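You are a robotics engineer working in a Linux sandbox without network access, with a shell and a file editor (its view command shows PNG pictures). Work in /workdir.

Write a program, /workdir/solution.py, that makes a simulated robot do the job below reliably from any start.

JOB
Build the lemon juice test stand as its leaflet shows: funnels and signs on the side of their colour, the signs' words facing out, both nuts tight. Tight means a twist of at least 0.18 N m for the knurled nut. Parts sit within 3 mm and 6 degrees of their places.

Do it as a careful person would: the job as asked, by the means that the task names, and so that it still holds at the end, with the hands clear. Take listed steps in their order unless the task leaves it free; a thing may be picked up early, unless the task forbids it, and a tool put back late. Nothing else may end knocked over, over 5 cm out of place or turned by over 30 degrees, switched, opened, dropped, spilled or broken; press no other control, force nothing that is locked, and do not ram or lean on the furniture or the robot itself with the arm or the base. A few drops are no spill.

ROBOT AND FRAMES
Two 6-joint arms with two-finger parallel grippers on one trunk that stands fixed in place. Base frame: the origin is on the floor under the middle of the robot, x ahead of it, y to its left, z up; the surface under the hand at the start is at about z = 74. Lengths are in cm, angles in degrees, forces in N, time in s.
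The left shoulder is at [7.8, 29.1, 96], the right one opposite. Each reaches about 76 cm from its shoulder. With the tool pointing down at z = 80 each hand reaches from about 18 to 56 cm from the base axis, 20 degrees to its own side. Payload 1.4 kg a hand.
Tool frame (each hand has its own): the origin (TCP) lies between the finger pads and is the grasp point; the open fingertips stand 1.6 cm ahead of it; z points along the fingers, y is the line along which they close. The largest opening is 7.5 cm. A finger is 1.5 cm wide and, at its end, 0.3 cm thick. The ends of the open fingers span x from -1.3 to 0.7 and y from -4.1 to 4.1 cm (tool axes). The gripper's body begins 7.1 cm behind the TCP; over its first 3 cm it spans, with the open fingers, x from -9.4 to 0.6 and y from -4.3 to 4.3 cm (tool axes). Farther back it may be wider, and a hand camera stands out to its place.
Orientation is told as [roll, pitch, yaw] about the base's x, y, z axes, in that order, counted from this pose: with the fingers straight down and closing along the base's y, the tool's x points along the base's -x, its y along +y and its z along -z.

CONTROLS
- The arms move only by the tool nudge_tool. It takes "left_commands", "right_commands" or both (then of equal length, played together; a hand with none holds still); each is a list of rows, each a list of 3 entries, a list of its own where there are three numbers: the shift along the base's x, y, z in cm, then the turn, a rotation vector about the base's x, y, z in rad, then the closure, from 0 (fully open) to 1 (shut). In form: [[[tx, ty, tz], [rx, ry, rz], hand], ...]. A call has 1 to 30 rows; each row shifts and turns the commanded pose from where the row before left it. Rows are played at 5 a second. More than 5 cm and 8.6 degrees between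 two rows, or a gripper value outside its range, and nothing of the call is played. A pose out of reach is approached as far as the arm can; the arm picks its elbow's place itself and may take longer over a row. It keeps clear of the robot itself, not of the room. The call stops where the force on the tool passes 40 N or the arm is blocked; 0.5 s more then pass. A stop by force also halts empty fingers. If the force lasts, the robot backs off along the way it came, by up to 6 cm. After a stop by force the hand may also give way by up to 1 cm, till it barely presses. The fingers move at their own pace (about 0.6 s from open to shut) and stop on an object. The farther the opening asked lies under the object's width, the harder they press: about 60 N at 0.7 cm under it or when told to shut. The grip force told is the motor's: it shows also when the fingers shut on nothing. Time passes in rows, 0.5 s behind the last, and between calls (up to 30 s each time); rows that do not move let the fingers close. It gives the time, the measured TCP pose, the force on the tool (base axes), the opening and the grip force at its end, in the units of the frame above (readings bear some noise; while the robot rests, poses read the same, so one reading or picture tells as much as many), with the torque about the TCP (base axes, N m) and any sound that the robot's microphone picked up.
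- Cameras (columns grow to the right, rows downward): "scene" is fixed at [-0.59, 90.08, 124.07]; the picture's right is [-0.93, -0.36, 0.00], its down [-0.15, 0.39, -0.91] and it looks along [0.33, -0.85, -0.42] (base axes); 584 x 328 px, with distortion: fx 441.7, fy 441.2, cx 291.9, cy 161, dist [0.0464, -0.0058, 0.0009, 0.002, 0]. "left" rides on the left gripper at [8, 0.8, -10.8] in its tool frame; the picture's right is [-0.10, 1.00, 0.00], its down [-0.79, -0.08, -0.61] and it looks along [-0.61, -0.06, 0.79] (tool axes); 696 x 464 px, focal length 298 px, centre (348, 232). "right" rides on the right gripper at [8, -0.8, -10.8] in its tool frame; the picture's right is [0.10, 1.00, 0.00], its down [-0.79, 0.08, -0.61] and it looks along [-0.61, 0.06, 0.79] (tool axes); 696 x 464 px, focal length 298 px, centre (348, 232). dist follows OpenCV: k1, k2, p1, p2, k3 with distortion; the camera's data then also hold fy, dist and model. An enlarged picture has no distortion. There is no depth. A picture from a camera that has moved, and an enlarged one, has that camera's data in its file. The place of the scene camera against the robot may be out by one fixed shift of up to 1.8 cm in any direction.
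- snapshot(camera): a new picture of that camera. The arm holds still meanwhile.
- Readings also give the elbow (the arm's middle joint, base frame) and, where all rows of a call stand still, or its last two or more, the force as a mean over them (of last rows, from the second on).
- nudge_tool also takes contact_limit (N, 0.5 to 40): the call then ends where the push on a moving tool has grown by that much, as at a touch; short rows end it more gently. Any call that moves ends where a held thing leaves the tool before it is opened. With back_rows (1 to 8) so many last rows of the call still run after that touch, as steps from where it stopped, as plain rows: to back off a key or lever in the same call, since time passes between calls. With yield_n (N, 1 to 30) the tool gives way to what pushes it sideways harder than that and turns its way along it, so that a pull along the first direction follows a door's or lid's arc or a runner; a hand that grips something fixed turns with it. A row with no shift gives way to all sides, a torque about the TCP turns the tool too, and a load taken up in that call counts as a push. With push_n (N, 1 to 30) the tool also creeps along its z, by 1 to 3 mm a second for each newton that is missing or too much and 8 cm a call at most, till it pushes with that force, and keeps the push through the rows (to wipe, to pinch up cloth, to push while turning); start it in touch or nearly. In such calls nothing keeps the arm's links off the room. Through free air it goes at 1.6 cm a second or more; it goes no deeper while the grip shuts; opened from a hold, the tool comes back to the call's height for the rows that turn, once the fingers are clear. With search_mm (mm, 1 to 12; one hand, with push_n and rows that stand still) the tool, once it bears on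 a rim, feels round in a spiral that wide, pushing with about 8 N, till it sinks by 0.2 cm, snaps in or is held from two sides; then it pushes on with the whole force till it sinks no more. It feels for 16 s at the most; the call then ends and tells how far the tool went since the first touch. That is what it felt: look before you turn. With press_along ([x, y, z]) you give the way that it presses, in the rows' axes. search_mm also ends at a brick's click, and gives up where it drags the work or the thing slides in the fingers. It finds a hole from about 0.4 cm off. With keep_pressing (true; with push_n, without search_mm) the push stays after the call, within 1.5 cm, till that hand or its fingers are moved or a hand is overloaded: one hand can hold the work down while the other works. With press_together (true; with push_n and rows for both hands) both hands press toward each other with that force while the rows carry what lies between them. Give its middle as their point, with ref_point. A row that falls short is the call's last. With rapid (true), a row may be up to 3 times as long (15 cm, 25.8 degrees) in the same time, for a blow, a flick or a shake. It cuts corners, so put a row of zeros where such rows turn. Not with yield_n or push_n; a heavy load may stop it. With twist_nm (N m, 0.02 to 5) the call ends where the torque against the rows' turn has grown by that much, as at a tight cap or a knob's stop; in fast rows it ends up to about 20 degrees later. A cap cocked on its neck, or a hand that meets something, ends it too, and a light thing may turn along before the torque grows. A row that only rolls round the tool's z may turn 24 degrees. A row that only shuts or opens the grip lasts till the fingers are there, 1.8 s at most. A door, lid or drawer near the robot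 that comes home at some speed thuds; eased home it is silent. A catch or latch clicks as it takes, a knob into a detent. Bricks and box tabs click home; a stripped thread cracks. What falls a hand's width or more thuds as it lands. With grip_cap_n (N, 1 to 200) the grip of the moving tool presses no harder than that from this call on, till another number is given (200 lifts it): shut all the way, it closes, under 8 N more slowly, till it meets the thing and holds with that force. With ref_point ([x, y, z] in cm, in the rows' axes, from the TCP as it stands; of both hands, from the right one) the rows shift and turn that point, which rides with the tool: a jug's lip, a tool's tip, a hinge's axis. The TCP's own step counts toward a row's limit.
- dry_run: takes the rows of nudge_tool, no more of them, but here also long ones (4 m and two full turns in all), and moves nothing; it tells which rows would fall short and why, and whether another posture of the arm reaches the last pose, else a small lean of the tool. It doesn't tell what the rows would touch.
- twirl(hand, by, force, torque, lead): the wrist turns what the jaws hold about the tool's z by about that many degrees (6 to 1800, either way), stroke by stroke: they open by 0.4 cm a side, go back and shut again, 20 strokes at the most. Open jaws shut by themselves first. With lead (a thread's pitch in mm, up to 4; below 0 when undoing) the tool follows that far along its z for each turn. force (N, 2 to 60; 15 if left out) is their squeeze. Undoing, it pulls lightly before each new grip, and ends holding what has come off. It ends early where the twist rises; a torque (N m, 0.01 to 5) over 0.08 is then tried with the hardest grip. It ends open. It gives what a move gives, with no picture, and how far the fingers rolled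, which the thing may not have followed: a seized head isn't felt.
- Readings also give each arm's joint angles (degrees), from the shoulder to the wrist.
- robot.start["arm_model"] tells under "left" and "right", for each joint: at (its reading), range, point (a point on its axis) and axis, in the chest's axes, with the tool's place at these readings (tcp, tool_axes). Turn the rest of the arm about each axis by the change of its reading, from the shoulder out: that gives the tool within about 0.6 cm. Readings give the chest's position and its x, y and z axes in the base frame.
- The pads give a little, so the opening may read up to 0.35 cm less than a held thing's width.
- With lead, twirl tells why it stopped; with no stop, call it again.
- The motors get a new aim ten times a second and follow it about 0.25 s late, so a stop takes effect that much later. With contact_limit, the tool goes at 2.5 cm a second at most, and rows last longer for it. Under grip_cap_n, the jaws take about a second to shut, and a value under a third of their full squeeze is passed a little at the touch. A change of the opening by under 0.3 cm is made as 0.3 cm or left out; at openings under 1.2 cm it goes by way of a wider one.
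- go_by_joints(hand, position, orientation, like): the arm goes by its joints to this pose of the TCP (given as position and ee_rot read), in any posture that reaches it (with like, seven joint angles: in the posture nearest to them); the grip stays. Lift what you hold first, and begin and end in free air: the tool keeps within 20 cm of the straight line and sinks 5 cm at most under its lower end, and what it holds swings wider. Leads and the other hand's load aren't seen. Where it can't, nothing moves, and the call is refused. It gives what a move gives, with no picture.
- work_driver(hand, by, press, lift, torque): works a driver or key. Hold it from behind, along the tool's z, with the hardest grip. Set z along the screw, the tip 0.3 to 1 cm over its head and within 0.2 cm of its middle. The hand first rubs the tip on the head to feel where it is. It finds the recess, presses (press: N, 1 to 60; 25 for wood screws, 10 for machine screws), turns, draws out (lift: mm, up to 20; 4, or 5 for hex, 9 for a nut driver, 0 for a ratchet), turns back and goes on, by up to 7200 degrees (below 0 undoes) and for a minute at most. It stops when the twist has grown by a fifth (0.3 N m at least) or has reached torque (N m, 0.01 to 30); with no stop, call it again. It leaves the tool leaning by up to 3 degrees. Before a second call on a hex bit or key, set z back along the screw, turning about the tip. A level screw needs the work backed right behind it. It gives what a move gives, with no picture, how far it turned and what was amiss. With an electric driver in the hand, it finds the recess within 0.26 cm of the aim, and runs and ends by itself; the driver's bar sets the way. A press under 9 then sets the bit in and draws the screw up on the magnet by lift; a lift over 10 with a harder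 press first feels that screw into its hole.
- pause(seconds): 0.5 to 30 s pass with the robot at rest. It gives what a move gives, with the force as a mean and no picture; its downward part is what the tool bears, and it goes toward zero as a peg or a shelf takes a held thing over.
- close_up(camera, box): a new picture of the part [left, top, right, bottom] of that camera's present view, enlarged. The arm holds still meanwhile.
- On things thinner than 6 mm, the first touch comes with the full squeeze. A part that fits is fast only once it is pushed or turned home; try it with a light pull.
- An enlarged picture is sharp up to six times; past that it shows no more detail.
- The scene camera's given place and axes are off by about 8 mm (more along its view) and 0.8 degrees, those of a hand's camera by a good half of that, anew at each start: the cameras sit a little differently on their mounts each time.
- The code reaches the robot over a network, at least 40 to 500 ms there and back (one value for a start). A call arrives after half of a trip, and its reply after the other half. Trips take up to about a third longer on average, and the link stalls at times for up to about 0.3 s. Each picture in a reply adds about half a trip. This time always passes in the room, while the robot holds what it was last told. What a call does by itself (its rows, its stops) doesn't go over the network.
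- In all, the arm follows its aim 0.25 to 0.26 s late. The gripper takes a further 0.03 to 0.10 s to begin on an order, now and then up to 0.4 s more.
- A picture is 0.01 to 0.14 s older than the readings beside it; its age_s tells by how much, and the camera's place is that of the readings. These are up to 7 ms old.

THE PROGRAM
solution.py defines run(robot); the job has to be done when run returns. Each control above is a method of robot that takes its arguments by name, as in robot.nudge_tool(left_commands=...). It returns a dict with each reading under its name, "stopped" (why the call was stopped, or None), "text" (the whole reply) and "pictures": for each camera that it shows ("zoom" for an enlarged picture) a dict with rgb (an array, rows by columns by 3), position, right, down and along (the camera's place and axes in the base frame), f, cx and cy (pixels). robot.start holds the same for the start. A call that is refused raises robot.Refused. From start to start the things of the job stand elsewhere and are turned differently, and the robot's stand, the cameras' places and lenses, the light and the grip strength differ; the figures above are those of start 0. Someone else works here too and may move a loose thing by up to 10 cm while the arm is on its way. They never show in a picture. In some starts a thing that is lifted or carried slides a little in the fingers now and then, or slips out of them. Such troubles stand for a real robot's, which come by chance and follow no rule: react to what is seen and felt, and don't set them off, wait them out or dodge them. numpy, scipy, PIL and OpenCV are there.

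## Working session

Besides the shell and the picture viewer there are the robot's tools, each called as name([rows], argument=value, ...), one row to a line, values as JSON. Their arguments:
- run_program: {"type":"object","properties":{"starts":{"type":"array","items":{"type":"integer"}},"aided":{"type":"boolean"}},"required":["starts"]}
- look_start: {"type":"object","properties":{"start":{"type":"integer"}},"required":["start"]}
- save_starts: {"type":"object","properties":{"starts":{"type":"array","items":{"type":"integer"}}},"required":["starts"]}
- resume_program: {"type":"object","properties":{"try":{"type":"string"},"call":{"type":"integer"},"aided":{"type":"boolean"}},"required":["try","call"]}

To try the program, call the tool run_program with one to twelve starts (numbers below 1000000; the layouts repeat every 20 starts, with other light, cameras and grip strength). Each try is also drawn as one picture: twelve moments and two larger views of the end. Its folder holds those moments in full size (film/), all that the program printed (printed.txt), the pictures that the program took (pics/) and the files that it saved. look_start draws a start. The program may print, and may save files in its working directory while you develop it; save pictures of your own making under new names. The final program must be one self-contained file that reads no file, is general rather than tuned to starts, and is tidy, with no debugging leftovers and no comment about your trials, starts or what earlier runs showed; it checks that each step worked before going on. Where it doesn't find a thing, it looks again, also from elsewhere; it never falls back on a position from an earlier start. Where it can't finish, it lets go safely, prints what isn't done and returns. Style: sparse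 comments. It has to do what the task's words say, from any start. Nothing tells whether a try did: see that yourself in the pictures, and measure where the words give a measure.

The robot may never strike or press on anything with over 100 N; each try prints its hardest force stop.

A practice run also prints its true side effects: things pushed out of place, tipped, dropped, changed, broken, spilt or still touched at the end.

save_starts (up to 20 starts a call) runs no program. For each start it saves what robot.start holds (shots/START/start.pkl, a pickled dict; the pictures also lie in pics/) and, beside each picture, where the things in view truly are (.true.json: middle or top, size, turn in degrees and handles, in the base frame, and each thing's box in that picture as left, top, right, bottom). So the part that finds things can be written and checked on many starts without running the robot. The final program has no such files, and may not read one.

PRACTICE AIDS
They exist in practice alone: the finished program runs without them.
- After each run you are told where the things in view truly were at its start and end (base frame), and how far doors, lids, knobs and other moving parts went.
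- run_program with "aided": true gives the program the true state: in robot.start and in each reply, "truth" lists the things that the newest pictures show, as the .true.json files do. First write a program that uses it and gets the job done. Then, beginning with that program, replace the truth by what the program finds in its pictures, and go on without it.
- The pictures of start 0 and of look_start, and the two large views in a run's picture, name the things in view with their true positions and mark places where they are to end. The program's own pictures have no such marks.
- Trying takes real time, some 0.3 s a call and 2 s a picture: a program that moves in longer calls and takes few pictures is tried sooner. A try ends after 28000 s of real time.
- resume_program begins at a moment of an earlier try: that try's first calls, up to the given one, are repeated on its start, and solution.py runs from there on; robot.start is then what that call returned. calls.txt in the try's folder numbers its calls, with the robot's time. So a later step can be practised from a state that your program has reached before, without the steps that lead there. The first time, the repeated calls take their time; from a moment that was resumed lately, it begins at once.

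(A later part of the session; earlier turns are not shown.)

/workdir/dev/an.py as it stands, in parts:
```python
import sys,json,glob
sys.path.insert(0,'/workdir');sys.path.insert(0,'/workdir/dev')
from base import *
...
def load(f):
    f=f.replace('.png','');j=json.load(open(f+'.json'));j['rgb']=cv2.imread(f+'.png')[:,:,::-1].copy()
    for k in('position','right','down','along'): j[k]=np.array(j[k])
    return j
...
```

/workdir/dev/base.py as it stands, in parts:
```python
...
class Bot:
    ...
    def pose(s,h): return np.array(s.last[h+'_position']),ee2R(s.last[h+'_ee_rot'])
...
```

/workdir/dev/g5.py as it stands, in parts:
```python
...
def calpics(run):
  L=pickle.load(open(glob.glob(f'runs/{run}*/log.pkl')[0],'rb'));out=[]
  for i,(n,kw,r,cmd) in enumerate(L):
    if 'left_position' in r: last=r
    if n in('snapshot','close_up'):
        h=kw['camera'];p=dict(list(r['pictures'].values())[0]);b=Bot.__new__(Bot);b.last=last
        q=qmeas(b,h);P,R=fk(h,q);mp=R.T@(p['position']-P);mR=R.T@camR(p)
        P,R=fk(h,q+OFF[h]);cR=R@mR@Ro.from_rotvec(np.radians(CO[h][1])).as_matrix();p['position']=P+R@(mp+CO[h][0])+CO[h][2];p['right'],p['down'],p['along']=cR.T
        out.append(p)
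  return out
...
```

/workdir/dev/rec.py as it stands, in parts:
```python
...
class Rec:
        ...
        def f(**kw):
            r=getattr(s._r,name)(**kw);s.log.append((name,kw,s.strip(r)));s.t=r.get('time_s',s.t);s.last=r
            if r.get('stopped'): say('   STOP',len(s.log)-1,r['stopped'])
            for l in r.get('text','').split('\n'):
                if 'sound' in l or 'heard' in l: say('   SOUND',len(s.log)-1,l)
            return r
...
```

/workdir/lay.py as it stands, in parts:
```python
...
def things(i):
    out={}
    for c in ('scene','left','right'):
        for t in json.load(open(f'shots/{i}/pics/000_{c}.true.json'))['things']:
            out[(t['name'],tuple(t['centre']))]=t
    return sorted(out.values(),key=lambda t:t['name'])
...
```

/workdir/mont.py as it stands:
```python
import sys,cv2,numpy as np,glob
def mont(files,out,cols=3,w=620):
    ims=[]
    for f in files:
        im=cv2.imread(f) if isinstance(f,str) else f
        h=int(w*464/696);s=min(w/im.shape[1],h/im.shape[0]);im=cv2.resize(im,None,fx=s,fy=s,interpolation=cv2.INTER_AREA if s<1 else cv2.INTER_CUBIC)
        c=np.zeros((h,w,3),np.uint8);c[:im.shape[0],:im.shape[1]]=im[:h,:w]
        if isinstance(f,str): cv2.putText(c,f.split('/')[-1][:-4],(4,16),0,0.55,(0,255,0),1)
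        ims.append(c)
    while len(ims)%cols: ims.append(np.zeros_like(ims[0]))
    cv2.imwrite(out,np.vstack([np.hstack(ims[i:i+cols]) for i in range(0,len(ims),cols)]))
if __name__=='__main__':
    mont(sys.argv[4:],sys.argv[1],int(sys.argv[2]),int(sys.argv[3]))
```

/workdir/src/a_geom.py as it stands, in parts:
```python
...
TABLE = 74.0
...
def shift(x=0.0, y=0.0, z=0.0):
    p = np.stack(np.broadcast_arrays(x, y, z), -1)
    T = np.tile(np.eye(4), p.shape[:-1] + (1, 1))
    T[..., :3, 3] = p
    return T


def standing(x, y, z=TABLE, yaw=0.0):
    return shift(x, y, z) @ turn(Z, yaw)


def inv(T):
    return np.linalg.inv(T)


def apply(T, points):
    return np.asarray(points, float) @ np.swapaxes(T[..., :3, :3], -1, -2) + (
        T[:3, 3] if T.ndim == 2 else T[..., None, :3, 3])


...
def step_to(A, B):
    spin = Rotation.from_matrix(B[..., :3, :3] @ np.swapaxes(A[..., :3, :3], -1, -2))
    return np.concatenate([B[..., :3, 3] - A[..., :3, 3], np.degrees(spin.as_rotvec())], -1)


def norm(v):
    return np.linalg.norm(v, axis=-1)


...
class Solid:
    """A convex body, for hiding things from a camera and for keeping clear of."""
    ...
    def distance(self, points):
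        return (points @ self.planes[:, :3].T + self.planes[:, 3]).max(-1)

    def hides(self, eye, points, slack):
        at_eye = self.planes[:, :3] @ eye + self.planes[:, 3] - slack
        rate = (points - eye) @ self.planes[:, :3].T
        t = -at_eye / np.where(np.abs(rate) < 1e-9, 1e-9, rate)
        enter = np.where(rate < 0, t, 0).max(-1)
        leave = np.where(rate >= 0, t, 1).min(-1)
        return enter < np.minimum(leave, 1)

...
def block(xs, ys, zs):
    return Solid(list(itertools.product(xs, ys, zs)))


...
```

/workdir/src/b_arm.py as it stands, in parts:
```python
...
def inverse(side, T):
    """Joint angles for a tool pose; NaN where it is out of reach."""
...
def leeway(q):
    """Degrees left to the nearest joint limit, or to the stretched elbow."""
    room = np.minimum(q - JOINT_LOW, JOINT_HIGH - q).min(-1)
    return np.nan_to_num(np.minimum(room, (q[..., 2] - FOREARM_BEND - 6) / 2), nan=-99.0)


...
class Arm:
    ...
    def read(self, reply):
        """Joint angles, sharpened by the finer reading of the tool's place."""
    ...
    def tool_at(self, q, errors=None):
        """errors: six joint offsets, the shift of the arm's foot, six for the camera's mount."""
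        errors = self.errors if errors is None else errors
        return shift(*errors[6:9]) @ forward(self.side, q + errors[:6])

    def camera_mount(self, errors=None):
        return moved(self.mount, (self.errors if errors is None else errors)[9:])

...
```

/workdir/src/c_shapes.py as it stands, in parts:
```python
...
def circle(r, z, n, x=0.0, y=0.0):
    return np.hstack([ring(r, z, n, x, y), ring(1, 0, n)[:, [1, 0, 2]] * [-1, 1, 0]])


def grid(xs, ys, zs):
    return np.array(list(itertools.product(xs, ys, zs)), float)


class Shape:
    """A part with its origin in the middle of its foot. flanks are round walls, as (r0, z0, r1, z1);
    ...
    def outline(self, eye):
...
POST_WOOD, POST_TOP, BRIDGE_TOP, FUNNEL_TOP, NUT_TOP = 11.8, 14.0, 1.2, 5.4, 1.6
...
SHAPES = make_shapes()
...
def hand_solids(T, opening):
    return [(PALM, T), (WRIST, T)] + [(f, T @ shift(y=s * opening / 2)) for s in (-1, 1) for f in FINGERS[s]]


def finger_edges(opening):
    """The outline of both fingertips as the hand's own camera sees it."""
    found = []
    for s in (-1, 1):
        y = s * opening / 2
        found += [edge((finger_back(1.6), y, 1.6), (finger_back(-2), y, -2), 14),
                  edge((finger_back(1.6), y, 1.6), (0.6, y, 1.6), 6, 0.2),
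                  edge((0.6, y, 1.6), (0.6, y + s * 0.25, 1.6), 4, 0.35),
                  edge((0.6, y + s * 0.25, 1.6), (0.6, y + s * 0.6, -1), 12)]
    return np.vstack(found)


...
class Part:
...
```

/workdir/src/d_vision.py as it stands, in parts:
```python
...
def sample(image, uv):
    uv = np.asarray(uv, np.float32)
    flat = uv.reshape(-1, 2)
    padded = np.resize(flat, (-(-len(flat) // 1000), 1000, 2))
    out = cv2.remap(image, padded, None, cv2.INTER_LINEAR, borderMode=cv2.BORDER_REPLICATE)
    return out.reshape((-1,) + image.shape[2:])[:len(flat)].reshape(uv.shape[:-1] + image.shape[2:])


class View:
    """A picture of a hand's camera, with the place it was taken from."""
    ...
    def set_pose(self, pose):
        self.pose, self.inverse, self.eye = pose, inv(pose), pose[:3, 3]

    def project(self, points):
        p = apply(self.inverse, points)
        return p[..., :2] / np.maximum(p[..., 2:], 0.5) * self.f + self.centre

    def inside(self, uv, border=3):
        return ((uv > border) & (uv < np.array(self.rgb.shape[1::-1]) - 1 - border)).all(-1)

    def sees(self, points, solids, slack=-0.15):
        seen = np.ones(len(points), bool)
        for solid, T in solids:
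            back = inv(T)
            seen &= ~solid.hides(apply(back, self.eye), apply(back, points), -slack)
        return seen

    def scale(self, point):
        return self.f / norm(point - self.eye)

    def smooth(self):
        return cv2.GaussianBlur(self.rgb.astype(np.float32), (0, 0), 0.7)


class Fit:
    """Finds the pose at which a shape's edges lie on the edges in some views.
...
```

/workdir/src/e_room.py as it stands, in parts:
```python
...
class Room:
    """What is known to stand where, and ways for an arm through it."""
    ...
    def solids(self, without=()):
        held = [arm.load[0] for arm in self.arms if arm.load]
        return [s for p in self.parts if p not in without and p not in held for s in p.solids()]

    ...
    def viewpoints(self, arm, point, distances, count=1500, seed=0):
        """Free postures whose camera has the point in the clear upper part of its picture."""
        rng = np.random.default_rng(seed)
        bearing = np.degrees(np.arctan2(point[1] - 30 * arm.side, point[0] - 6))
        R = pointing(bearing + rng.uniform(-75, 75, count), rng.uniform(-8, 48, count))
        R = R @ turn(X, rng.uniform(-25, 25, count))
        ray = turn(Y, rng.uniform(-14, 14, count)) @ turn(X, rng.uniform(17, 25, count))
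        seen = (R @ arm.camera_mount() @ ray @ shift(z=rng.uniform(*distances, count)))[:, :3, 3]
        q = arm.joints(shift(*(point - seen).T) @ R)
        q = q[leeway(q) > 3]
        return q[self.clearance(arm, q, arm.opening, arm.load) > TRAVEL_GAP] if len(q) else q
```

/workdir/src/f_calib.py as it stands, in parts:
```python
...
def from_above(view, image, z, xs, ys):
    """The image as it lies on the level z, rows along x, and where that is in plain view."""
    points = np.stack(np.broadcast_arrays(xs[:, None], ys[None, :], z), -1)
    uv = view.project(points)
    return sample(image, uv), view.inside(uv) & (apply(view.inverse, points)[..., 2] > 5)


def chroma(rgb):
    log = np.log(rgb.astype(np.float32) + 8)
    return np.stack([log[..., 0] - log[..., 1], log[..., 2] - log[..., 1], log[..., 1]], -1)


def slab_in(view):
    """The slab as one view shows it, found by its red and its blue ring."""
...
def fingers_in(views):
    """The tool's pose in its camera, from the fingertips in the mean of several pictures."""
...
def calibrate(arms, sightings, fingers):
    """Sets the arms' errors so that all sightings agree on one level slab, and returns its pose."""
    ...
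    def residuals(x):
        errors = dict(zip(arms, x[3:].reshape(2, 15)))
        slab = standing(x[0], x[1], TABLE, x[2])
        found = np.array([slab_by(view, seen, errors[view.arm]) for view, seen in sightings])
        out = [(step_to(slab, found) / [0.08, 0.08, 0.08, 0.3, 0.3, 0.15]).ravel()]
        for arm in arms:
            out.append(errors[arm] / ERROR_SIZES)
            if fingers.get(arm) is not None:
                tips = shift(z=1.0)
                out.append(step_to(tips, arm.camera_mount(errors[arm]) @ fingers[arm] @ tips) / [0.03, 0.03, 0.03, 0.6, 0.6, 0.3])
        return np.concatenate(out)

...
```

```bash
cd /workdir && cat > dev/lab.py <<'EOF'
import sys,glob,os,pickle,time
sys.path.insert(0,'/workdir')
for _f in sorted(glob.glob('/workdir/src/*.py')): exec(compile(open(_f).read(),_f,'exec'))
from mont import mont
from lay import things
np.set_printoptions(precision=2,suppress=True,linewidth=200)
class Fake: pass
def rundir(n,s=None): return glob.glob(f'/workdir/runs/{int(n):03d}_start{"*" if s is None else s}')[0]
def survey_data(d,cal=True):
    r=Fake();r.start=pickle.load(open(d+'/log.pkl','rb'))[0][2];room=Room(r);A={a.name:a for a in room.arms};V=[]
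    for p in pickle.load(open(d+'/views.pkl','rb')):
        a=A[p['arm']];a.q=a.command=p['posture'];V.append(View(p,a,[]))
    def repose():
        for v in V: T=v.arm.tool_at(v.posture);v.set_pose(T@v.arm.camera_mount());v.hands=hand_solids(T,7.5)
    repose()
    if os.path.exists(d+'/cal.pkl'): S,F=pickle.load(open(d+'/cal.pkl','rb'))
    else:
        S=[(i,v.inverse@f.pose) for i,v in enumerate(V[:18]) for f in [slab_in(v)] if f];F={a.name:fingers_in([v for v in V if v.arm is a]) for a in room.arms}
        pickle.dump((S,F),open(d+'/cal.pkl','wb'))
    S=[(V[i],T) for i,T in S];F={A[k]:f for k,f in F.items()}
    slab=calibrate(room.arms,S,F);repose()
    return room,V,S,F,slab
def overlay(view,shape,T,E=None,size=420,pad=15,col=(0,255,0)):
    if E is None:
        eye=apply(inv(T),view.eye);E=shape.outline(eye)
        for s in shape.solids: E=E[~s.hides(eye,E[:,:3],-.04)]
    u=view.project(apply(T,E[:,:3]));lo=u.min(0)-pad;hi=u.max(0)+pad;k=min(size*1.5/(hi-lo)[0],size/(hi-lo)[1]);c=(lo+hi)/2
    o=np.array([size*.75,size/2])-c*k
    im=cv2.warpAffine((255*(view.rgb[:,:,::-1]/255.)**.75).astype(np.uint8),np.array([[k,0,o[0]],[0,k,o[1]]]),(int(size*1.5),size),flags=cv2.INTER_CUBIC)
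    for p in u*k+o: cv2.circle(im,(int(p[0]*16),int(p[1]*16)),14,col,-1,cv2.LINE_AA,4)
    return im
EOF
cat > /tmp/t3.py <<'EOF'
exec(open('/workdir/dev/lab.py').read())
ims=[]
for s in (0,8,13,10):
    room,V,S,F,slab=survey_data(rundir(18,s))
    E=[a.errors.copy() for a in room.arms]
    res=np.array([step_to(slab,v.pose@T) for v,T in S]);print(s,'res',res.std(0))
    if s==0:
      for a in room.arms:
        vs=[v for v in V if v.arm is a];v=View(dict(rgb=np.mean([v.rgb for v in vs],0).astype(np.uint8),f=vs[0].f,cx=348,cy=232),a,[]);v.set_pose(np.eye(4))
        for e in (finger_edges(7.5)[:36],finger_edges(7.5)[36:]): ims.append(overlay(v,None,F[a],e))
    calibrate(room.arms,S,{})
    for a,e in zip(room.arms,E): print('  kin',a.errors[9:],'both',e[9:],'tips',step_to(shift(z=1),a.camera_mount()@F[a]@shift(z=1)),step_to(shift(z=1),a.camera_mount(e)@F[a]@shift(z=1))[3:])
mont(ims,'v/a.png',4,480)
EOF
python3 /tmp/t3.py
```

```text
0 res [0.08 0.18 0.1  0.36 0.18 0.37]
  kin [-0.03 -0.45  0.28 -0.08 -0.29  0.1 ] both [-0.3  -0.45  0.57 -0.04 -0.06  0.07] tips [ 0.25  0.   -0.33 -0.21 -0.63  0.07] [-0.18 -0.4   0.04]
  kin [ 0.3  -0.65 -0.48 -0.2   0.07  0.08] both [-0.14 -0.6  -0.29 -0.17  0.44  0.11] tips [ 0.42 -0.04 -0.26 -0.43 -0.11 -0.03] [-0.41  0.26  0.  ]
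8 res [0.09 0.14 0.08 0.34 0.16 0.14]
  kin [ 0.12 -0.35 -0.16  0.14 -0.27 -0.05] both [-0.12 -0.25  0.13  0.21 -0.08  0.1 ] tips [ 0.22 -0.07 -0.34  0.09 -0.56 -0.14] [ 0.17 -0.37  0.01]
  kin [-0.44  0.02  0.3   0.14 -0.27 -0.02] both [-0.62  0.07  0.74  0.14 -0.    0.02] tips [ 0.16 -0.05 -0.51  0.04 -0.56 -0.02] [ 0.05 -0.29  0.01]
13 res [0.06 0.14 0.1  0.28 0.1  0.15]
  kin [-0.23 -0.07  0.24  0.08 -0.5  -0.07] both [-0.31 -0.04  0.5   0.1  -0.37  0.01] tips [ 0.06 -0.02 -0.29  0.14 -0.81 -0.08] [ 0.17 -0.69 -0.  ]
  kin [-0.03 -0.3   0.06 -0.01 -0.52 -0.04] both [-0.22 -0.26  0.43  0.01 -0.3   0.03] tips [ 0.18 -0.03 -0.43 -0.22 -0.85 -0.1 ] [-0.19 -0.63 -0.03]
10 res [0.14 0.16 0.13 0.43 0.28 0.25]
  kin [ 0.09 -0.11  0.03  0.09 -0.59  0.02] both [-0.23  0.09  0.59  0.34 -0.29  0.04] tips [ 0.29 -0.16 -0.63  0.13 -0.91  0.07] [ 0.38 -0.62  0.09]
  kin [ 0.18  0.21  0.09 -0.12 -0.42 -0.05] both [-0.09  0.42  0.73 -0.01 -0.11 -0.02] tips [ 0.22 -0.19 -0.7  -0.08 -0.83  0.02] [ 0.04 -0.53  0.04]
```

View /workdir/v/a.png

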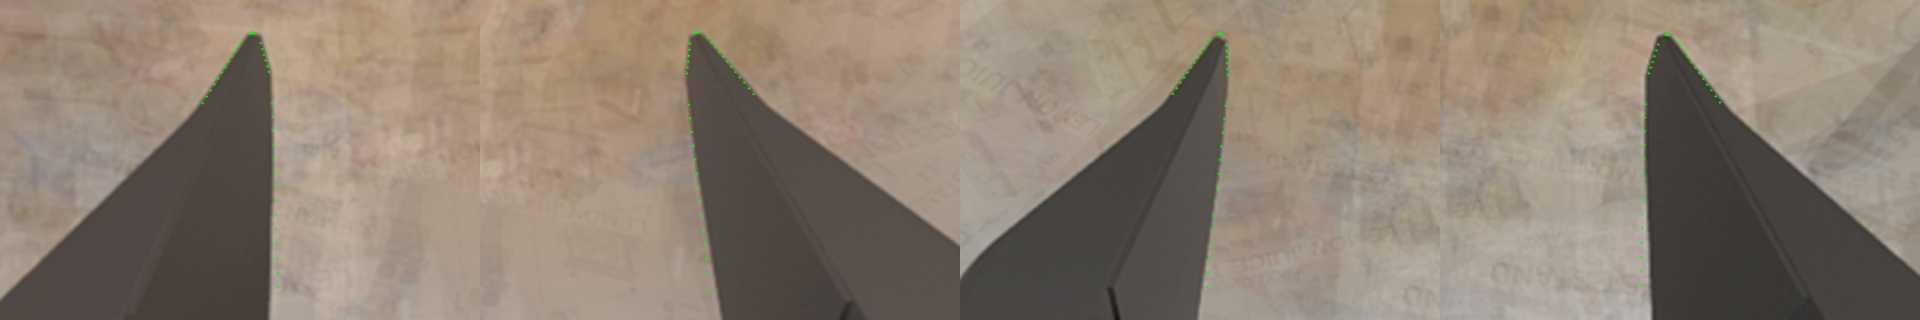

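```bash
cd /workdir && python3 - <<'EOF'
s=open('src/c_shapes.py').read()
s=s.replace("        y = s * opening / 2\n","        y = s * (opening / 2 + 0.12)\n")
open('src/c_shapes.py','w').write(s)
s=open('src/f_calib.py').read()
s=s.replace("[0.03, 0.03, 0.03, 0.6, 0.6, 0.3]","[0.03, 0.03, 0.03, 1, 1.5, 0.3]")
open('src/f_calib.py','w').write(s)
s=open('src/e_room.py').read()
s=s.replace("rng.uniform(-75, 75, count)","rng.uniform(-65, 65, count)").replace("rng.uniform(-25, 25, count)","rng.uniform(-15, 15, count)").replace("q = q[leeway(q) > 3]","q = q[(leeway(q) > 3) & (np.abs(q[:, 0]) < 65) & (q[:, 1] > -15)]")
open('src/e_room.py','w').write(s)
EOF
rm runs/018*/cal.pkl; cat > /tmp/t3.py <<'EOF'
exec(open('/workdir/dev/lab.py').read())
ims=[]
xs,ys=np.arange(10,110,.2),np.arange(75,-70,-.2)
for s in (0,8,13,10):
    room,V,S,F,slab=survey_data(rundir(18,s))
    print([a.errors[9:] for a in room.arms])
    st=[]
    for v in V:
        im,ok=from_above(v,v.smooth(),74,xs,ys)
        P=np.stack(np.broadcast_arrays(xs[::5,None],ys[None,::5],74.),-1);ok&=cv2.resize(v.sees(P.reshape(-1,3),v.hands,.4).reshape(P.shape[:2]).astype(np.uint8),ok.shape[::-1])>0
        im[~ok]=np.nan;st.append(im)
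    m=np.nan_to_num(np.nanmedian(st,0)).astype(np.uint8)[::-1,:,::-1].copy()
    for x in range(10,110,10):
        for y in range(-70,80,10): cv2.circle(m,(int((75-y)*5),int((110-x)*5)),2,(0,255,0) if y and x%50 else (0,0,255),-1)
    ims.append(m)
mont(ims,'v/a.png',2,760)
EOF
python3 /tmp/t3.py 2>&1 | grep -v -i warn
```

```text
  m=np.nan_to_num(np.nanmedian(st,0)).astype(np.uint8)[::-1,:,::-1].copy()
[array([-0.05, -0.43,  0.23, -0.07, -0.28,  0.13]), array([ 0.1 , -0.64, -0.63, -0.16,  0.21,  0.09])]
[array([ 0.11, -0.24, -0.19,  0.19, -0.27,  0.1 ]), array([-0.39,  0.05,  0.42,  0.15, -0.29,  0.02])]
[array([-0.06, -0.02,  0.19,  0.11, -0.64,  0.01]), array([ 0.02, -0.29,  0.11, -0.01, -0.55,  0.05])]
[array([ 0.01,  0.1 ,  0.26,  0.29, -0.49,  0.06]), array([ 0.18,  0.4 ,  0.4 ,  0.01, -0.38, -0.03])]
```

View /workdir/v/a.png

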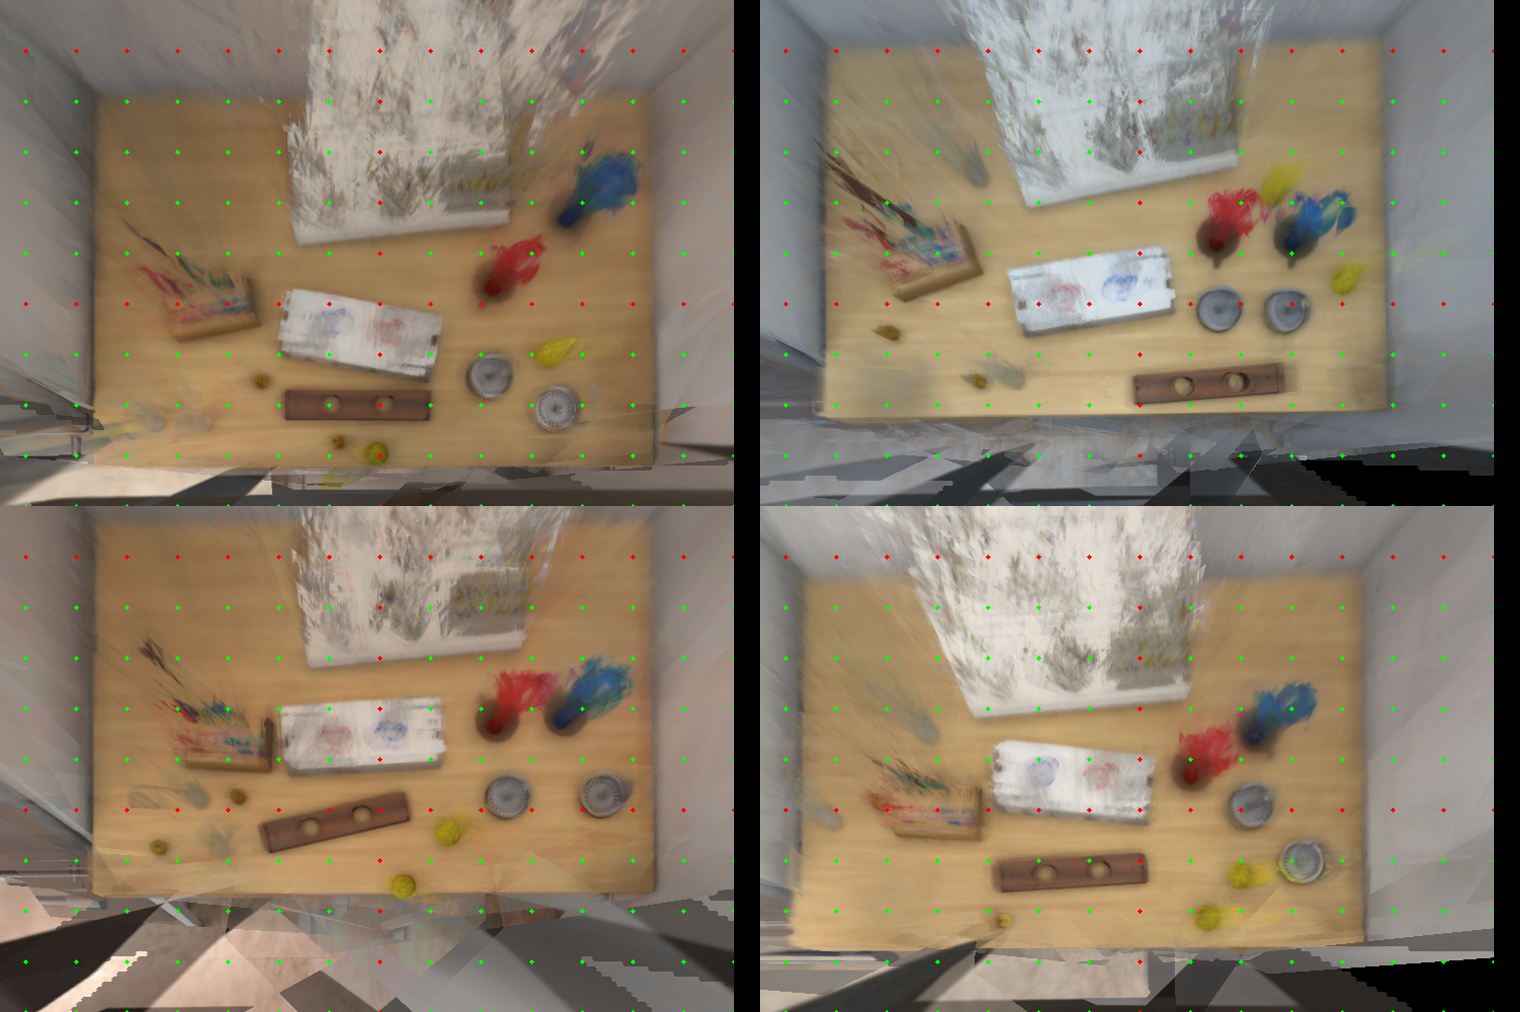

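```bash
cd /workdir && cat >> dev/lab.py <<'EOF'
KIND={'marble slab':'slab','funnel bridge':'bridge','square post':'post','test glass':'glass','knurled nut':'nut','pip sieve':'sieve','reamer cone':'cone','post holder':'rack'}
def true_parts(i,slab=None,T=None):
    out=[]
    for t in (T or things(i%20)):
        n=t['name'];k=KIND.get(n) or n.split()[1];P=standing(t['centre'][0],t['centre'][1],t['foot_top_z'][0],t['yaw'])
        if k=='funnel': P=P@shift(y=.95)
        out.append(Part(k,P,None if n in KIND else n.split()[0]))
    if slab is not None:
        D=slab@inv([p for p in out if p.kind=='slab'][0].pose)
        for p in out: p.pose=D@p.pose
    return out
EOF
cat > /tmp/t3.py <<'EOF'
exec(open('/workdir/dev/lab.py').read())
C={}
for s in (0,8,13,10):
    room,V,S,F,slab=survey_data(rundir(18,s));room.parts=P=true_parts(s,slab)
    W=[]
    for v in V:
        c=chroma(v.smooth());G=grid(np.arange(36,62,1.5),np.arange(-42,52,1.5),[74]);u=v.project(G);ok=v.inside(u)&v.sees(G,v.hands+room.solids(),.5)
        t=sample(c,u[ok]);w=np.median(t,0);W.append(w);C.setdefault('table',[]).append(t-w)
        for p in P:
            G=apply(p.pose,p.shape.spots);u=v.project(G);ok=v.inside(u)&v.sees(G,v.hands+room.solids([p]),.5)
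            if ok.any(): C.setdefault(p.name,[]).append(sample(c,u[ok])-w)
        C.setdefault('finger',[]).append(c[300:320,200:230].reshape(-1,3)[::10]-w)
    for a in room.arms: w=np.array([w for w,v in zip(W,V) if v.arm is a]);print(s,a.name,w.mean(0),w.std(0))
for k,c in C.items():
    c=np.vstack(c);print('%12s'%k,'r/g',np.percentile(c[:,0],[3,15,50,85,97]),'b/g',np.percentile(c[:,1],[3,15,50,85,97]),'g',np.percentile(c[:,2],[3,15,50,85,97]))
EOF
python3 /tmp/t3.py
```

```text
0 left [ 0.25 -0.38  4.84] [0.01 0.01 0.06]
0 right [ 0.19 -0.35  4.84] [0.   0.01 0.05]
8 left [ 0.13 -0.27  5.05] [0.   0.01 0.04]
8 right [ 0.09 -0.24  5.12] [0.   0.01 0.04]
13 left [ 0.2  -0.36  5.02] [0.   0.01 0.06]
13 right [ 0.28 -0.39  4.89] [0.01 0.01 0.08]
10 left [ 0.2  -0.33  4.95] [0.   0.01 0.06]
10 right [ 0.19 -0.35  5.03] [0.   0.01 0.04]
       table r/g [-0.17 -0.02  0.    0.02  0.14] b/g [-0.09 -0.02  0.    0.07  0.33] g [-0.89 -0.3   0.    0.11  0.21]
 blue funnel r/g [-1.07 -0.92 -0.73 -0.41 -0.15] b/g [0.3  0.72 0.86 0.96 1.01] g [-1.15 -0.88 -0.64 -0.45 -0.35]
   blue sign r/g [-0.73 -0.65 -0.45 -0.25 -0.1 ] b/g [0.31 0.54 0.69 0.8  0.83] g [-0.79 -0.63 -0.4  -0.22 -0.07]
      bridge r/g [0.04 0.08 0.12 0.15 0.17] b/g [0.05 0.08 0.12 0.17 0.21] g [-0.76 -0.65 -0.53 -0.42 -0.34]
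         nut r/g [-0.13  0.03  0.06  0.16  0.28] b/g [-1.08 -0.69 -0.59 -0.17  0.29] g [-0.93 -0.62 -0.33 -0.07  0.23]
        slab r/g [-0.19 -0.18 -0.17 -0.16 -0.14] b/g [0.27 0.29 0.31 0.32 0.33] g [-0.75  0.19  0.35  0.45  0.51]
       sieve r/g [-0.2  -0.19 -0.17 -0.12 -0.05] b/g [0.14 0.25 0.33 0.35 0.37] g [-0.71 -0.35 -0.11  0.1   0.32]
  red funnel r/g [-0.16  0.87  1.08  1.38  1.57] b/g [0.11 0.18 0.25 0.29 0.32] g [-2.02 -1.74 -1.22 -0.95 -0.78]
    red sign r/g [-0.1   0.27  0.57  0.93  1.06] b/g [-0.04  0.04  0.16  0.28  0.33] g [-1.29 -1.09 -0.72 -0.35 -0.08]
        post r/g [-0.14  0.14  0.19  0.22  0.24] b/g [-0.07 -0.02  0.04  0.11  0.31] g [-1.29 -1.17 -1.02 -0.85 -0.7 ]
       glass r/g [-0.19 -0.14 -0.11 -0.06 -0.03] b/g [0.06 0.1  0.18 0.25 0.32] g [-1.05 -0.32 -0.13  0.03  0.16]
      finger r/g [-0.2  -0.18 -0.16 -0.12 -0.09] b/g [0.24 0.27 0.32 0.34 0.36] g [-1.37 -1.24 -0.99 -0.75 -0.6 ]
        cone r/g [-0.18 -0.13 -0.11 -0.08 -0.05] b/g [-1.09 -1.02 -0.9  -0.72  0.32] g [-1.01 -0.13  0.12  0.31  0.43]
```

```bash
cd /workdir && cat > src/g_find.py <<'EOF'
# ---------------------------------------------------------------- finding things by colour

ANY = 9.0
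# Ranges of log red/green, log blue/green and log green, each less that of the table's wood.
COLOURS = dict(
    table=((-0.05, 0.07), (-0.12, 0.07), (-ANY, ANY)),
    red=((0.35, ANY), (-0.15, ANY), (-ANY, ANY)),
    blue=((-ANY, -0.3), (0.45, ANY), (-ANY, ANY)),
    cone=((-ANY, -0.03), (-ANY, -0.4), (-ANY, ANY)),
    nut=((-0.12, 0.45), (-ANY, -0.14), (-ANY, ANY)),
    bridge=((0.03, 0.26), (0.02, 0.28), (-1.3, -0.15)),
    post=((0.08, 0.32), (-0.12, 0.24), (-ANY, -0.5)),
    sieve=((-0.27, -0.1), (0.2, 0.45), (-0.9, ANY)),
    slab=((-0.27, -0.1), (0.2, 0.45), (-0.9, ANY)),
    glass=((-0.24, -0.025), (0.05, 0.4), (-0.8, ANY)))
RACK_SIGNS, RACK_POSTS = (4.4, -3.15, 1.4), (3.6, 2.65, 0.4)


def likeness(tint, colour):
    low, high = np.array(COLOURS[colour], np.float32).T
    return np.clip(0.5 + (np.minimum(tint - low, high - tint) / np.float32([0.03, 0.04, 0.2])).min(-1), 0, 1)


def wood_of(views):
    points = grid(np.arange(36, 62, 1.5), np.arange(-42, 52, 1.5), [TABLE])
    tints = []
    for view in views:
        uv = view.project(points)
        tints.append(chroma(sample(view.rgb, uv[view.inside(uv) & view.sees(points, view.hands, 0.5)])))
    return np.median(np.vstack(tints), 0)


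def uncovered(view, solids):
    """1 where the picture shows none of the solids and none of the hands."""
    mask = np.ones(view.rgb.shape[:2], np.uint8)
    for solid, T in view.hands + solids:
        corners = apply(T, solid.corners)
        if apply(view.inverse, corners)[:, 2].max() > 1:
            cv2.fillConvexPoly(mask, cv2.convexHull(view.project(corners).round().astype(np.int32)), 0)
    mask[[0, -1]] = mask[:, [0, -1]] = 0
    return cv2.erode(mask, np.ones((5, 5))).astype(np.float32)


def votes(views, colour, points, solids):
    """How much of the views that have a point in sight see the colour there, and how many do."""
    total, seen = np.zeros(points.shape[:-1]), np.zeros(points.shape[:-1])
    for view in views:
        mask = uncovered(view, solids)
        like = likeness(chroma(view.smooth()) - view.arm.wood, colour)
        both = sample(np.dstack([like * mask, mask]), np.clip(view.project(points), -9, 999))
        total += both[..., 0]
        seen += both[..., 1]
    return total / (seen + 0.3), seen


def colour_share(views, part, pose, solids):
    share, seen = votes(views, part.colour, apply(pose, part.shape.spots), solids)
    return (share * (seen + 0.3)).sum() / seen.sum() if seen.sum() >= 3 else np.nan


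def peaks(views, colour, spots, area, solids, count, apart):
    """The likeliest places (score, x, y) in an area for a thing with these spots of colour."""
    xs, ys = np.arange(area[0], area[1], 0.5), np.arange(area[2], area[3], 0.5)
    cells = grid(xs, ys, [TABLE])
    share, seen = votes(views, colour, cells[:, None] + spots, solids)
    score = (share.mean(1) - 0.5 * share.std(1)) * (seen.mean(1) > 0.7)
    for solid, T in solids:
        score[solid.distance(apply(inv(T), cells + [0, 0, 1])) < 0.6] = 0
    score = ndimage.gaussian_filter(score.reshape(len(xs), len(ys)), 1).ravel()
    found = []
    for _ in range(count):
        near = norm(cells - cells[score.argmax()]) < apart
        top = np.maximum(score - 0.85 * score.max(), 0) * near + 1e-12
        found.append((score.max(), *(top @ cells[:, :2] / top.sum())))
        score[near] = 0
    return found


def best_views(views, shape, pose, solids, count):
    def worth(view):
        points = apply(pose, shape.edges[::3, :3])
        seen = view.inside(view.project(points)) & view.sees(points, view.hands + solids)
        return seen.mean() ** 3 * view.scale(pose[:3, 3])
    return sorted(views, key=worth, reverse=True)[:count]


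def tab_yaw(views, part, pose, solids):
    yaws = np.arange(0, 360, 3.0)
    tab = grid((-0.4, 0.4), (-5.0, -5.8), [4.9])
    share, _ = votes(views, part.colour, apply(standing(*pose[:3, 3], yaws), tab), solids)
    body, _ = votes(views, part.colour, apply(standing(*pose[:3, 3], yaws), tab * [4, 1, 1]), solids)
    return yaws[ndimage.gaussian_filter1d(share.mean(1) - 0.4 * body.mean(1), 1.5, mode="wrap").argmax()]


def find_bridge(views, area, solids):
    xs, ys = np.arange(area[0], area[1], 0.4), np.arange(area[2], area[3], 0.4)
    cells = grid(xs, ys, [TABLE + BRIDGE_TOP])
    share, _ = votes(views, "bridge", cells, solids)
    labels, count = ndimage.label(ndimage.binary_opening(share.reshape(len(xs), len(ys)) > 0.5, iterations=2))
    labels, _ = ndimage.label(ndimage.binary_dilation(labels, iterations=5))
    inside = labels.ravel() * (share > 0.5)
    if not count or np.bincount(inside)[1:].max() < 300:
        return None
    points = cells[inside == np.bincount(inside)[1:].argmax() + 1, :2]
    middle, size, angle = cv2.minAreaRect(points.astype(np.float32))
    guess = standing(*middle, TABLE, angle + 90 * (size[1] > size[0]))
    fit = Fit(SHAPES["bridge"], guess, [0.5, 0.5, 0.05, 0, 0, 2], best_views(views, SHAPES["bridge"], guess, solids, 3), solids)
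    return fit.pose if fit.match > 0.25 else None


def find_rack(views, area, solids):
    spots = grid([0], (-1.5, 0, 1.5), (3.0, 5.6))
    found = [peaks(views, colour, spots, area, solids, 3, 5) for colour in ("red", "blue")]
    best = None
    for red, blue in itertools.product(*found):
        between = np.subtract(blue[1:], red[1:])
        if min(red[0], blue[0]) > 0.15 and abs(norm(between) - 2 * RACK_SIGNS[0]) < 2.5:
            guess = standing(*np.add(red[1:], blue[1:]) / 2, TABLE, np.degrees(np.arctan2(*between[::-1])))
            guess = guess @ shift(y=-RACK_SIGNS[1])
            shape = loaded_rack()
            fit = Fit(shape, guess, [0.6, 0.8, 0.05, 0, 0, 5], best_views(views, shape, guess, solids, 4), solids)
            if fit.match > (best.match if best else 0.2):
                best = fit
    return best and best.pose


def rack_seats():
    return [(kind, colour, shift(s * x, y, z))
            for kind, colours, (x, y, z) in (("sign", ("red", "blue"), RACK_SIGNS), ("post", (None, None), RACK_POSTS))
            for s, colour in zip((-1, 1), colours)]


def loaded_rack():
    rack = SHAPES["rack"]
    solids, edges = list(rack.solids), [rack.edges[::2]]
    for kind, _, T in rack_seats():
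        solids += [Solid(apply(T, s.corners)) for s in SHAPES[kind].solids]
        edges.append(SHAPES[kind].edges + np.r_[T[:3, 3], 0, 0, 0])
    return Shape(solids, edges, None)


def find_table(views, slab):
    """The table's bounds (front, back, right, left), and solids for the walls and the leaflet."""
    xs, ys = np.arange(10, 115, 0.5), np.arange(-80, 85, 0.5)
    share, seen = votes(views, "table", grid(xs, ys, [TABLE]), [])
    share, seen = share.reshape(len(xs), len(ys)), seen.reshape(len(xs), len(ys))
    wood = ndimage.binary_opening(share > 0.45, iterations=2)
    rows, columns = xs[wood.sum(1) > 50], ys[wood.sum(0) > 30]
    bounds = rows.min(), rows.max(), columns.min(), columns.max()
    walls = [block((14, 130), (bounds[2] - 30, bounds[2]), (60, 170)), block((14, 130), (bounds[3], bounds[3] + 30), (60, 170))]
    behind = xs > apply(slab, SHAPES["slab"].solids[0].corners)[:, 0].max() + 5
    paper, _ = votes(views, "slab", grid(xs, ys, [TABLE]), [])
    paper = (paper.reshape(share.shape) > 0.5) & behind[:, None] & (xs < bounds[1] - 6)[:, None]
    paper &= (ys > bounds[2] + 6) & (ys < bounds[3] - 6)
    labels, count = ndimage.label(ndimage.binary_opening(ndimage.binary_closing(paper, iterations=2), iterations=7))
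    if count:
        i, j = np.nonzero(labels == np.bincount(labels.ravel())[1:].argmax() + 1)
        front = xs[i] < xs[i].min() + 13
        foot = cv2.convexHull(np.float32([xs[i], ys[j]]).T[front])[:, 0]
        walls.append(Solid([(x + dx, y, z) for x, y in foot for dx, z in ((-0.5, 72), (7, 106), (14, 72))]))
    return bounds, [(wall, np.eye(4)) for wall in walls]


def find_loose(views, part, area, solids, count=1):
    """Poses at which upright parts like this one stand on the table."""
    shape, poses = part.shape, []
    for score, x, y in peaks(views, part.colour, shape.spots, area, solids, count + 2, 1.6 * shape.radius):
        guess = standing(x, y)
        if part.kind == "funnel":
            guess = standing(x, y, TABLE, tab_yaw(views, part, guess, solids))
        spread = [0.35, 0.35, 0.03, 0, 0, 4 * (part.kind == "funnel")]
        fit = Fit(shape, guess, spread, best_views(views, shape, guess, solids, 3), solids)
        if score > 0.35:
            poses.append((score + fit.match, fit.pose))
    return [pose for _, pose in sorted(poses, key=lambda found: -found[0])[:count]]


EOF
cat > /tmp/t3.py <<'EOF'
exec(open('/workdir/dev/lab.py').read())
for s in (0,8,13,10):
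    room,V,S,F,slab=survey_data(rundir(18,s));P=true_parts(s,slab);t=time.time()
    for a in room.arms: a.wood=wood_of([v for v in V if v.arm is a])
    B,W=find_table(V,slab);print(s,B,W[2][0].corners.min(0),W[2][0].corners.max(0))
    room.parts=[Part('slab',slab)];area=(B[0]+.5,min(B[1],B[0]+58),B[2]+1,B[3]-1)
    def add(k,T,c=None):
        p=Part(k,T,c);room.parts.append(p);e=min((step_to(q.pose,T) for q in P if q.name==p.name),key=lambda d:norm(d[:3]));print('   ',p.name,e[[0,1,5]],end='')
    add('bridge',find_bridge(V,area,room.solids()))
    for k,c,n in(('funnel','red',1),('funnel','blue',1),('cone',None,2)):
        for T in find_loose(V,Part(k,None,c),area,room.solids()+W[2:],n): add(k,T,c)
    T=find_rack(V,area,room.solids()+W[2:]);room.parts.append(Part('rack',T))
    for k,c,D in rack_seats(): add(k,T@D,c)
    for k,c,n in(('sieve',None,2),('nut',None,2),('glass',None,2)):
        print('\n',k,np.array(peaks(V,k,SHAPES[k].spots,area,room.solids()+W[2:],4,SHAPES[k].radius*1.6))[:,0],end='')
        for T in find_loose(V,Part(k,None,c),area,room.solids()+W[2:],n): add(k,T,c)
    print(time.time()-t)
EOF
python3 /tmp/t3.py
```

```text
0 (np.float64(18.0), np.float64(88.0), np.float64(-53.5), np.float64(56.0)) [ 61.5 -24.5  72. ] [ 88.5  19.  106. ]
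    bridge [ -0.03   0.07 179.08]    red funnel [-0.05 -0.11  1.2 ]    blue funnel [ -0.81  -0.05 -67.44]    cone [ -0.04   0.12 129.56]    cone [   0.08    0.07 -163.44]    red sign [ 0.16  0.   -0.64]    blue sign [ 0.05 -0.05 -0.64]    post [ 0.11 -0.04 -0.64]    post [ 0.11 -0.02 -0.64]
 sieve [0.66 0.65 0.3  0.27]    sieve [-0.14  0.04 22.56]    sieve [   0.01    0.03 -177.44]
 nut [0.72 0.65 0.25 0.17]    nut [  0.14  -0.02 102.56]    nut [-0.05  0.1  -1.44]
 glass [0.87 0.84 0.83 0.82]    glass [ 0.17  0.09 42.56]    glass [  48.12  -86.64 -159.44]31.63865566253662
8 (np.float64(27.5), np.float64(98.5), np.float64(-48.5), np.float64(62.0)) [ 69. -15.  72.] [ 96.  27. 106.]
    bridge [   0.39   -0.27 -179.59]    red funnel [0.17 0.03 0.27]    blue funnel [ 0.48 -0.42 -0.54]    cone [   0.31   -0.05 -140.31]    cone [ 0.38  0.15 91.69]    red sign [-0.17  0.07  0.68]    blue sign [-0.21  0.08  0.68]    post [-0.24  0.07  0.68]    post [-0.21  0.09  0.68]
 sieve [0.61 0.59 0.47 0.29]    sieve [ 0.3  -0.31 66.69]    sieve [ 0.42 -0.22 89.69]
 nut [0.65 0.54 0.2  0.17]    nut [ -0.12  -0.03 155.69]    nut [-0.08 -0.12 -5.31]
 glass [0.87 0.85 0.8  0.8 ]    glass [  0.07   0.07 -94.31]    glass [  5.39  28.88 -94.31]30.709911823272705
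13 (np.float64(33.5), np.float64(105.0), np.float64(-53.5), np.float64(56.5)) [ 78.  -26.5  72. ] [105.  16. 106.]
    bridge [  -0.29   -0.23 -179.19]    red funnel [ 0.3  -0.18  4.2 ]    blue funnel [ 0.46 -0.13  0.31]    cone [ 0.   -0.28 91.4 ]    cone [  0.15  -0.63 138.4 ]    red sign [-0.26 -0.07  0.53]    blue sign [-0.24 -0.06  0.53]    post [-0.3  -0.02  0.53]    post [-0.21 -0.01  0.53]
 sieve [0.65 0.6  0.32 0.26]    sieve [ 0.29 -0.18 69.4 ]    sieve [   0.43   -0.37 -150.6 ]
 nut [0.72 0.61 0.18 0.16]    nut [ -0.27  -0.07 127.4 ]    nut [ -0.34  -0.06 141.4 ]
 glass [0.87 0.86 0.86 0.84]    glass [ 37.95 -87.11 139.4 ]    glass [ 44.17 -83.02 -27.6 ]31.208847761154175
10 (np.float64(23.0), np.float64(94.0), np.float64(-43.5), np.float64(66.5)) [ 68. -10.  72.] [ 95.   38.5 106. ]
    bridge [ 0.02  0.06 -0.4 ]    red funnel [ 0.35 -0.18 -1.17]    blue funnel [-0.07 -0.02 -2.22]    cone [ -0.09  -0.35 -82.2 ]    cone [-0.05  0.24 -4.2 ]    red sign [-0.05  0.08 -0.11]    blue sign [-0.03  0.1  -0.11]    post [-0.1   0.17 -0.11]    post [ 0.01  0.18 -0.11]
 sieve [0.64 0.64 0.31 0.3 ]    sieve [  0.05   0.06 -90.2 ]    sieve [ 0.09 -0.   95.8 ]
 nut [0.73 0.65 0.23 0.19]    nut [  -0.04    0.08 -174.2 ]    nut [-0.36  0.17 12.8 ]
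 glass [0.93 0.93 0.93 0.83]    glass [ -0.03   0.16 -72.2 ]    glass [  0.1    0.15 -42.2 ]31.231470346450806
```

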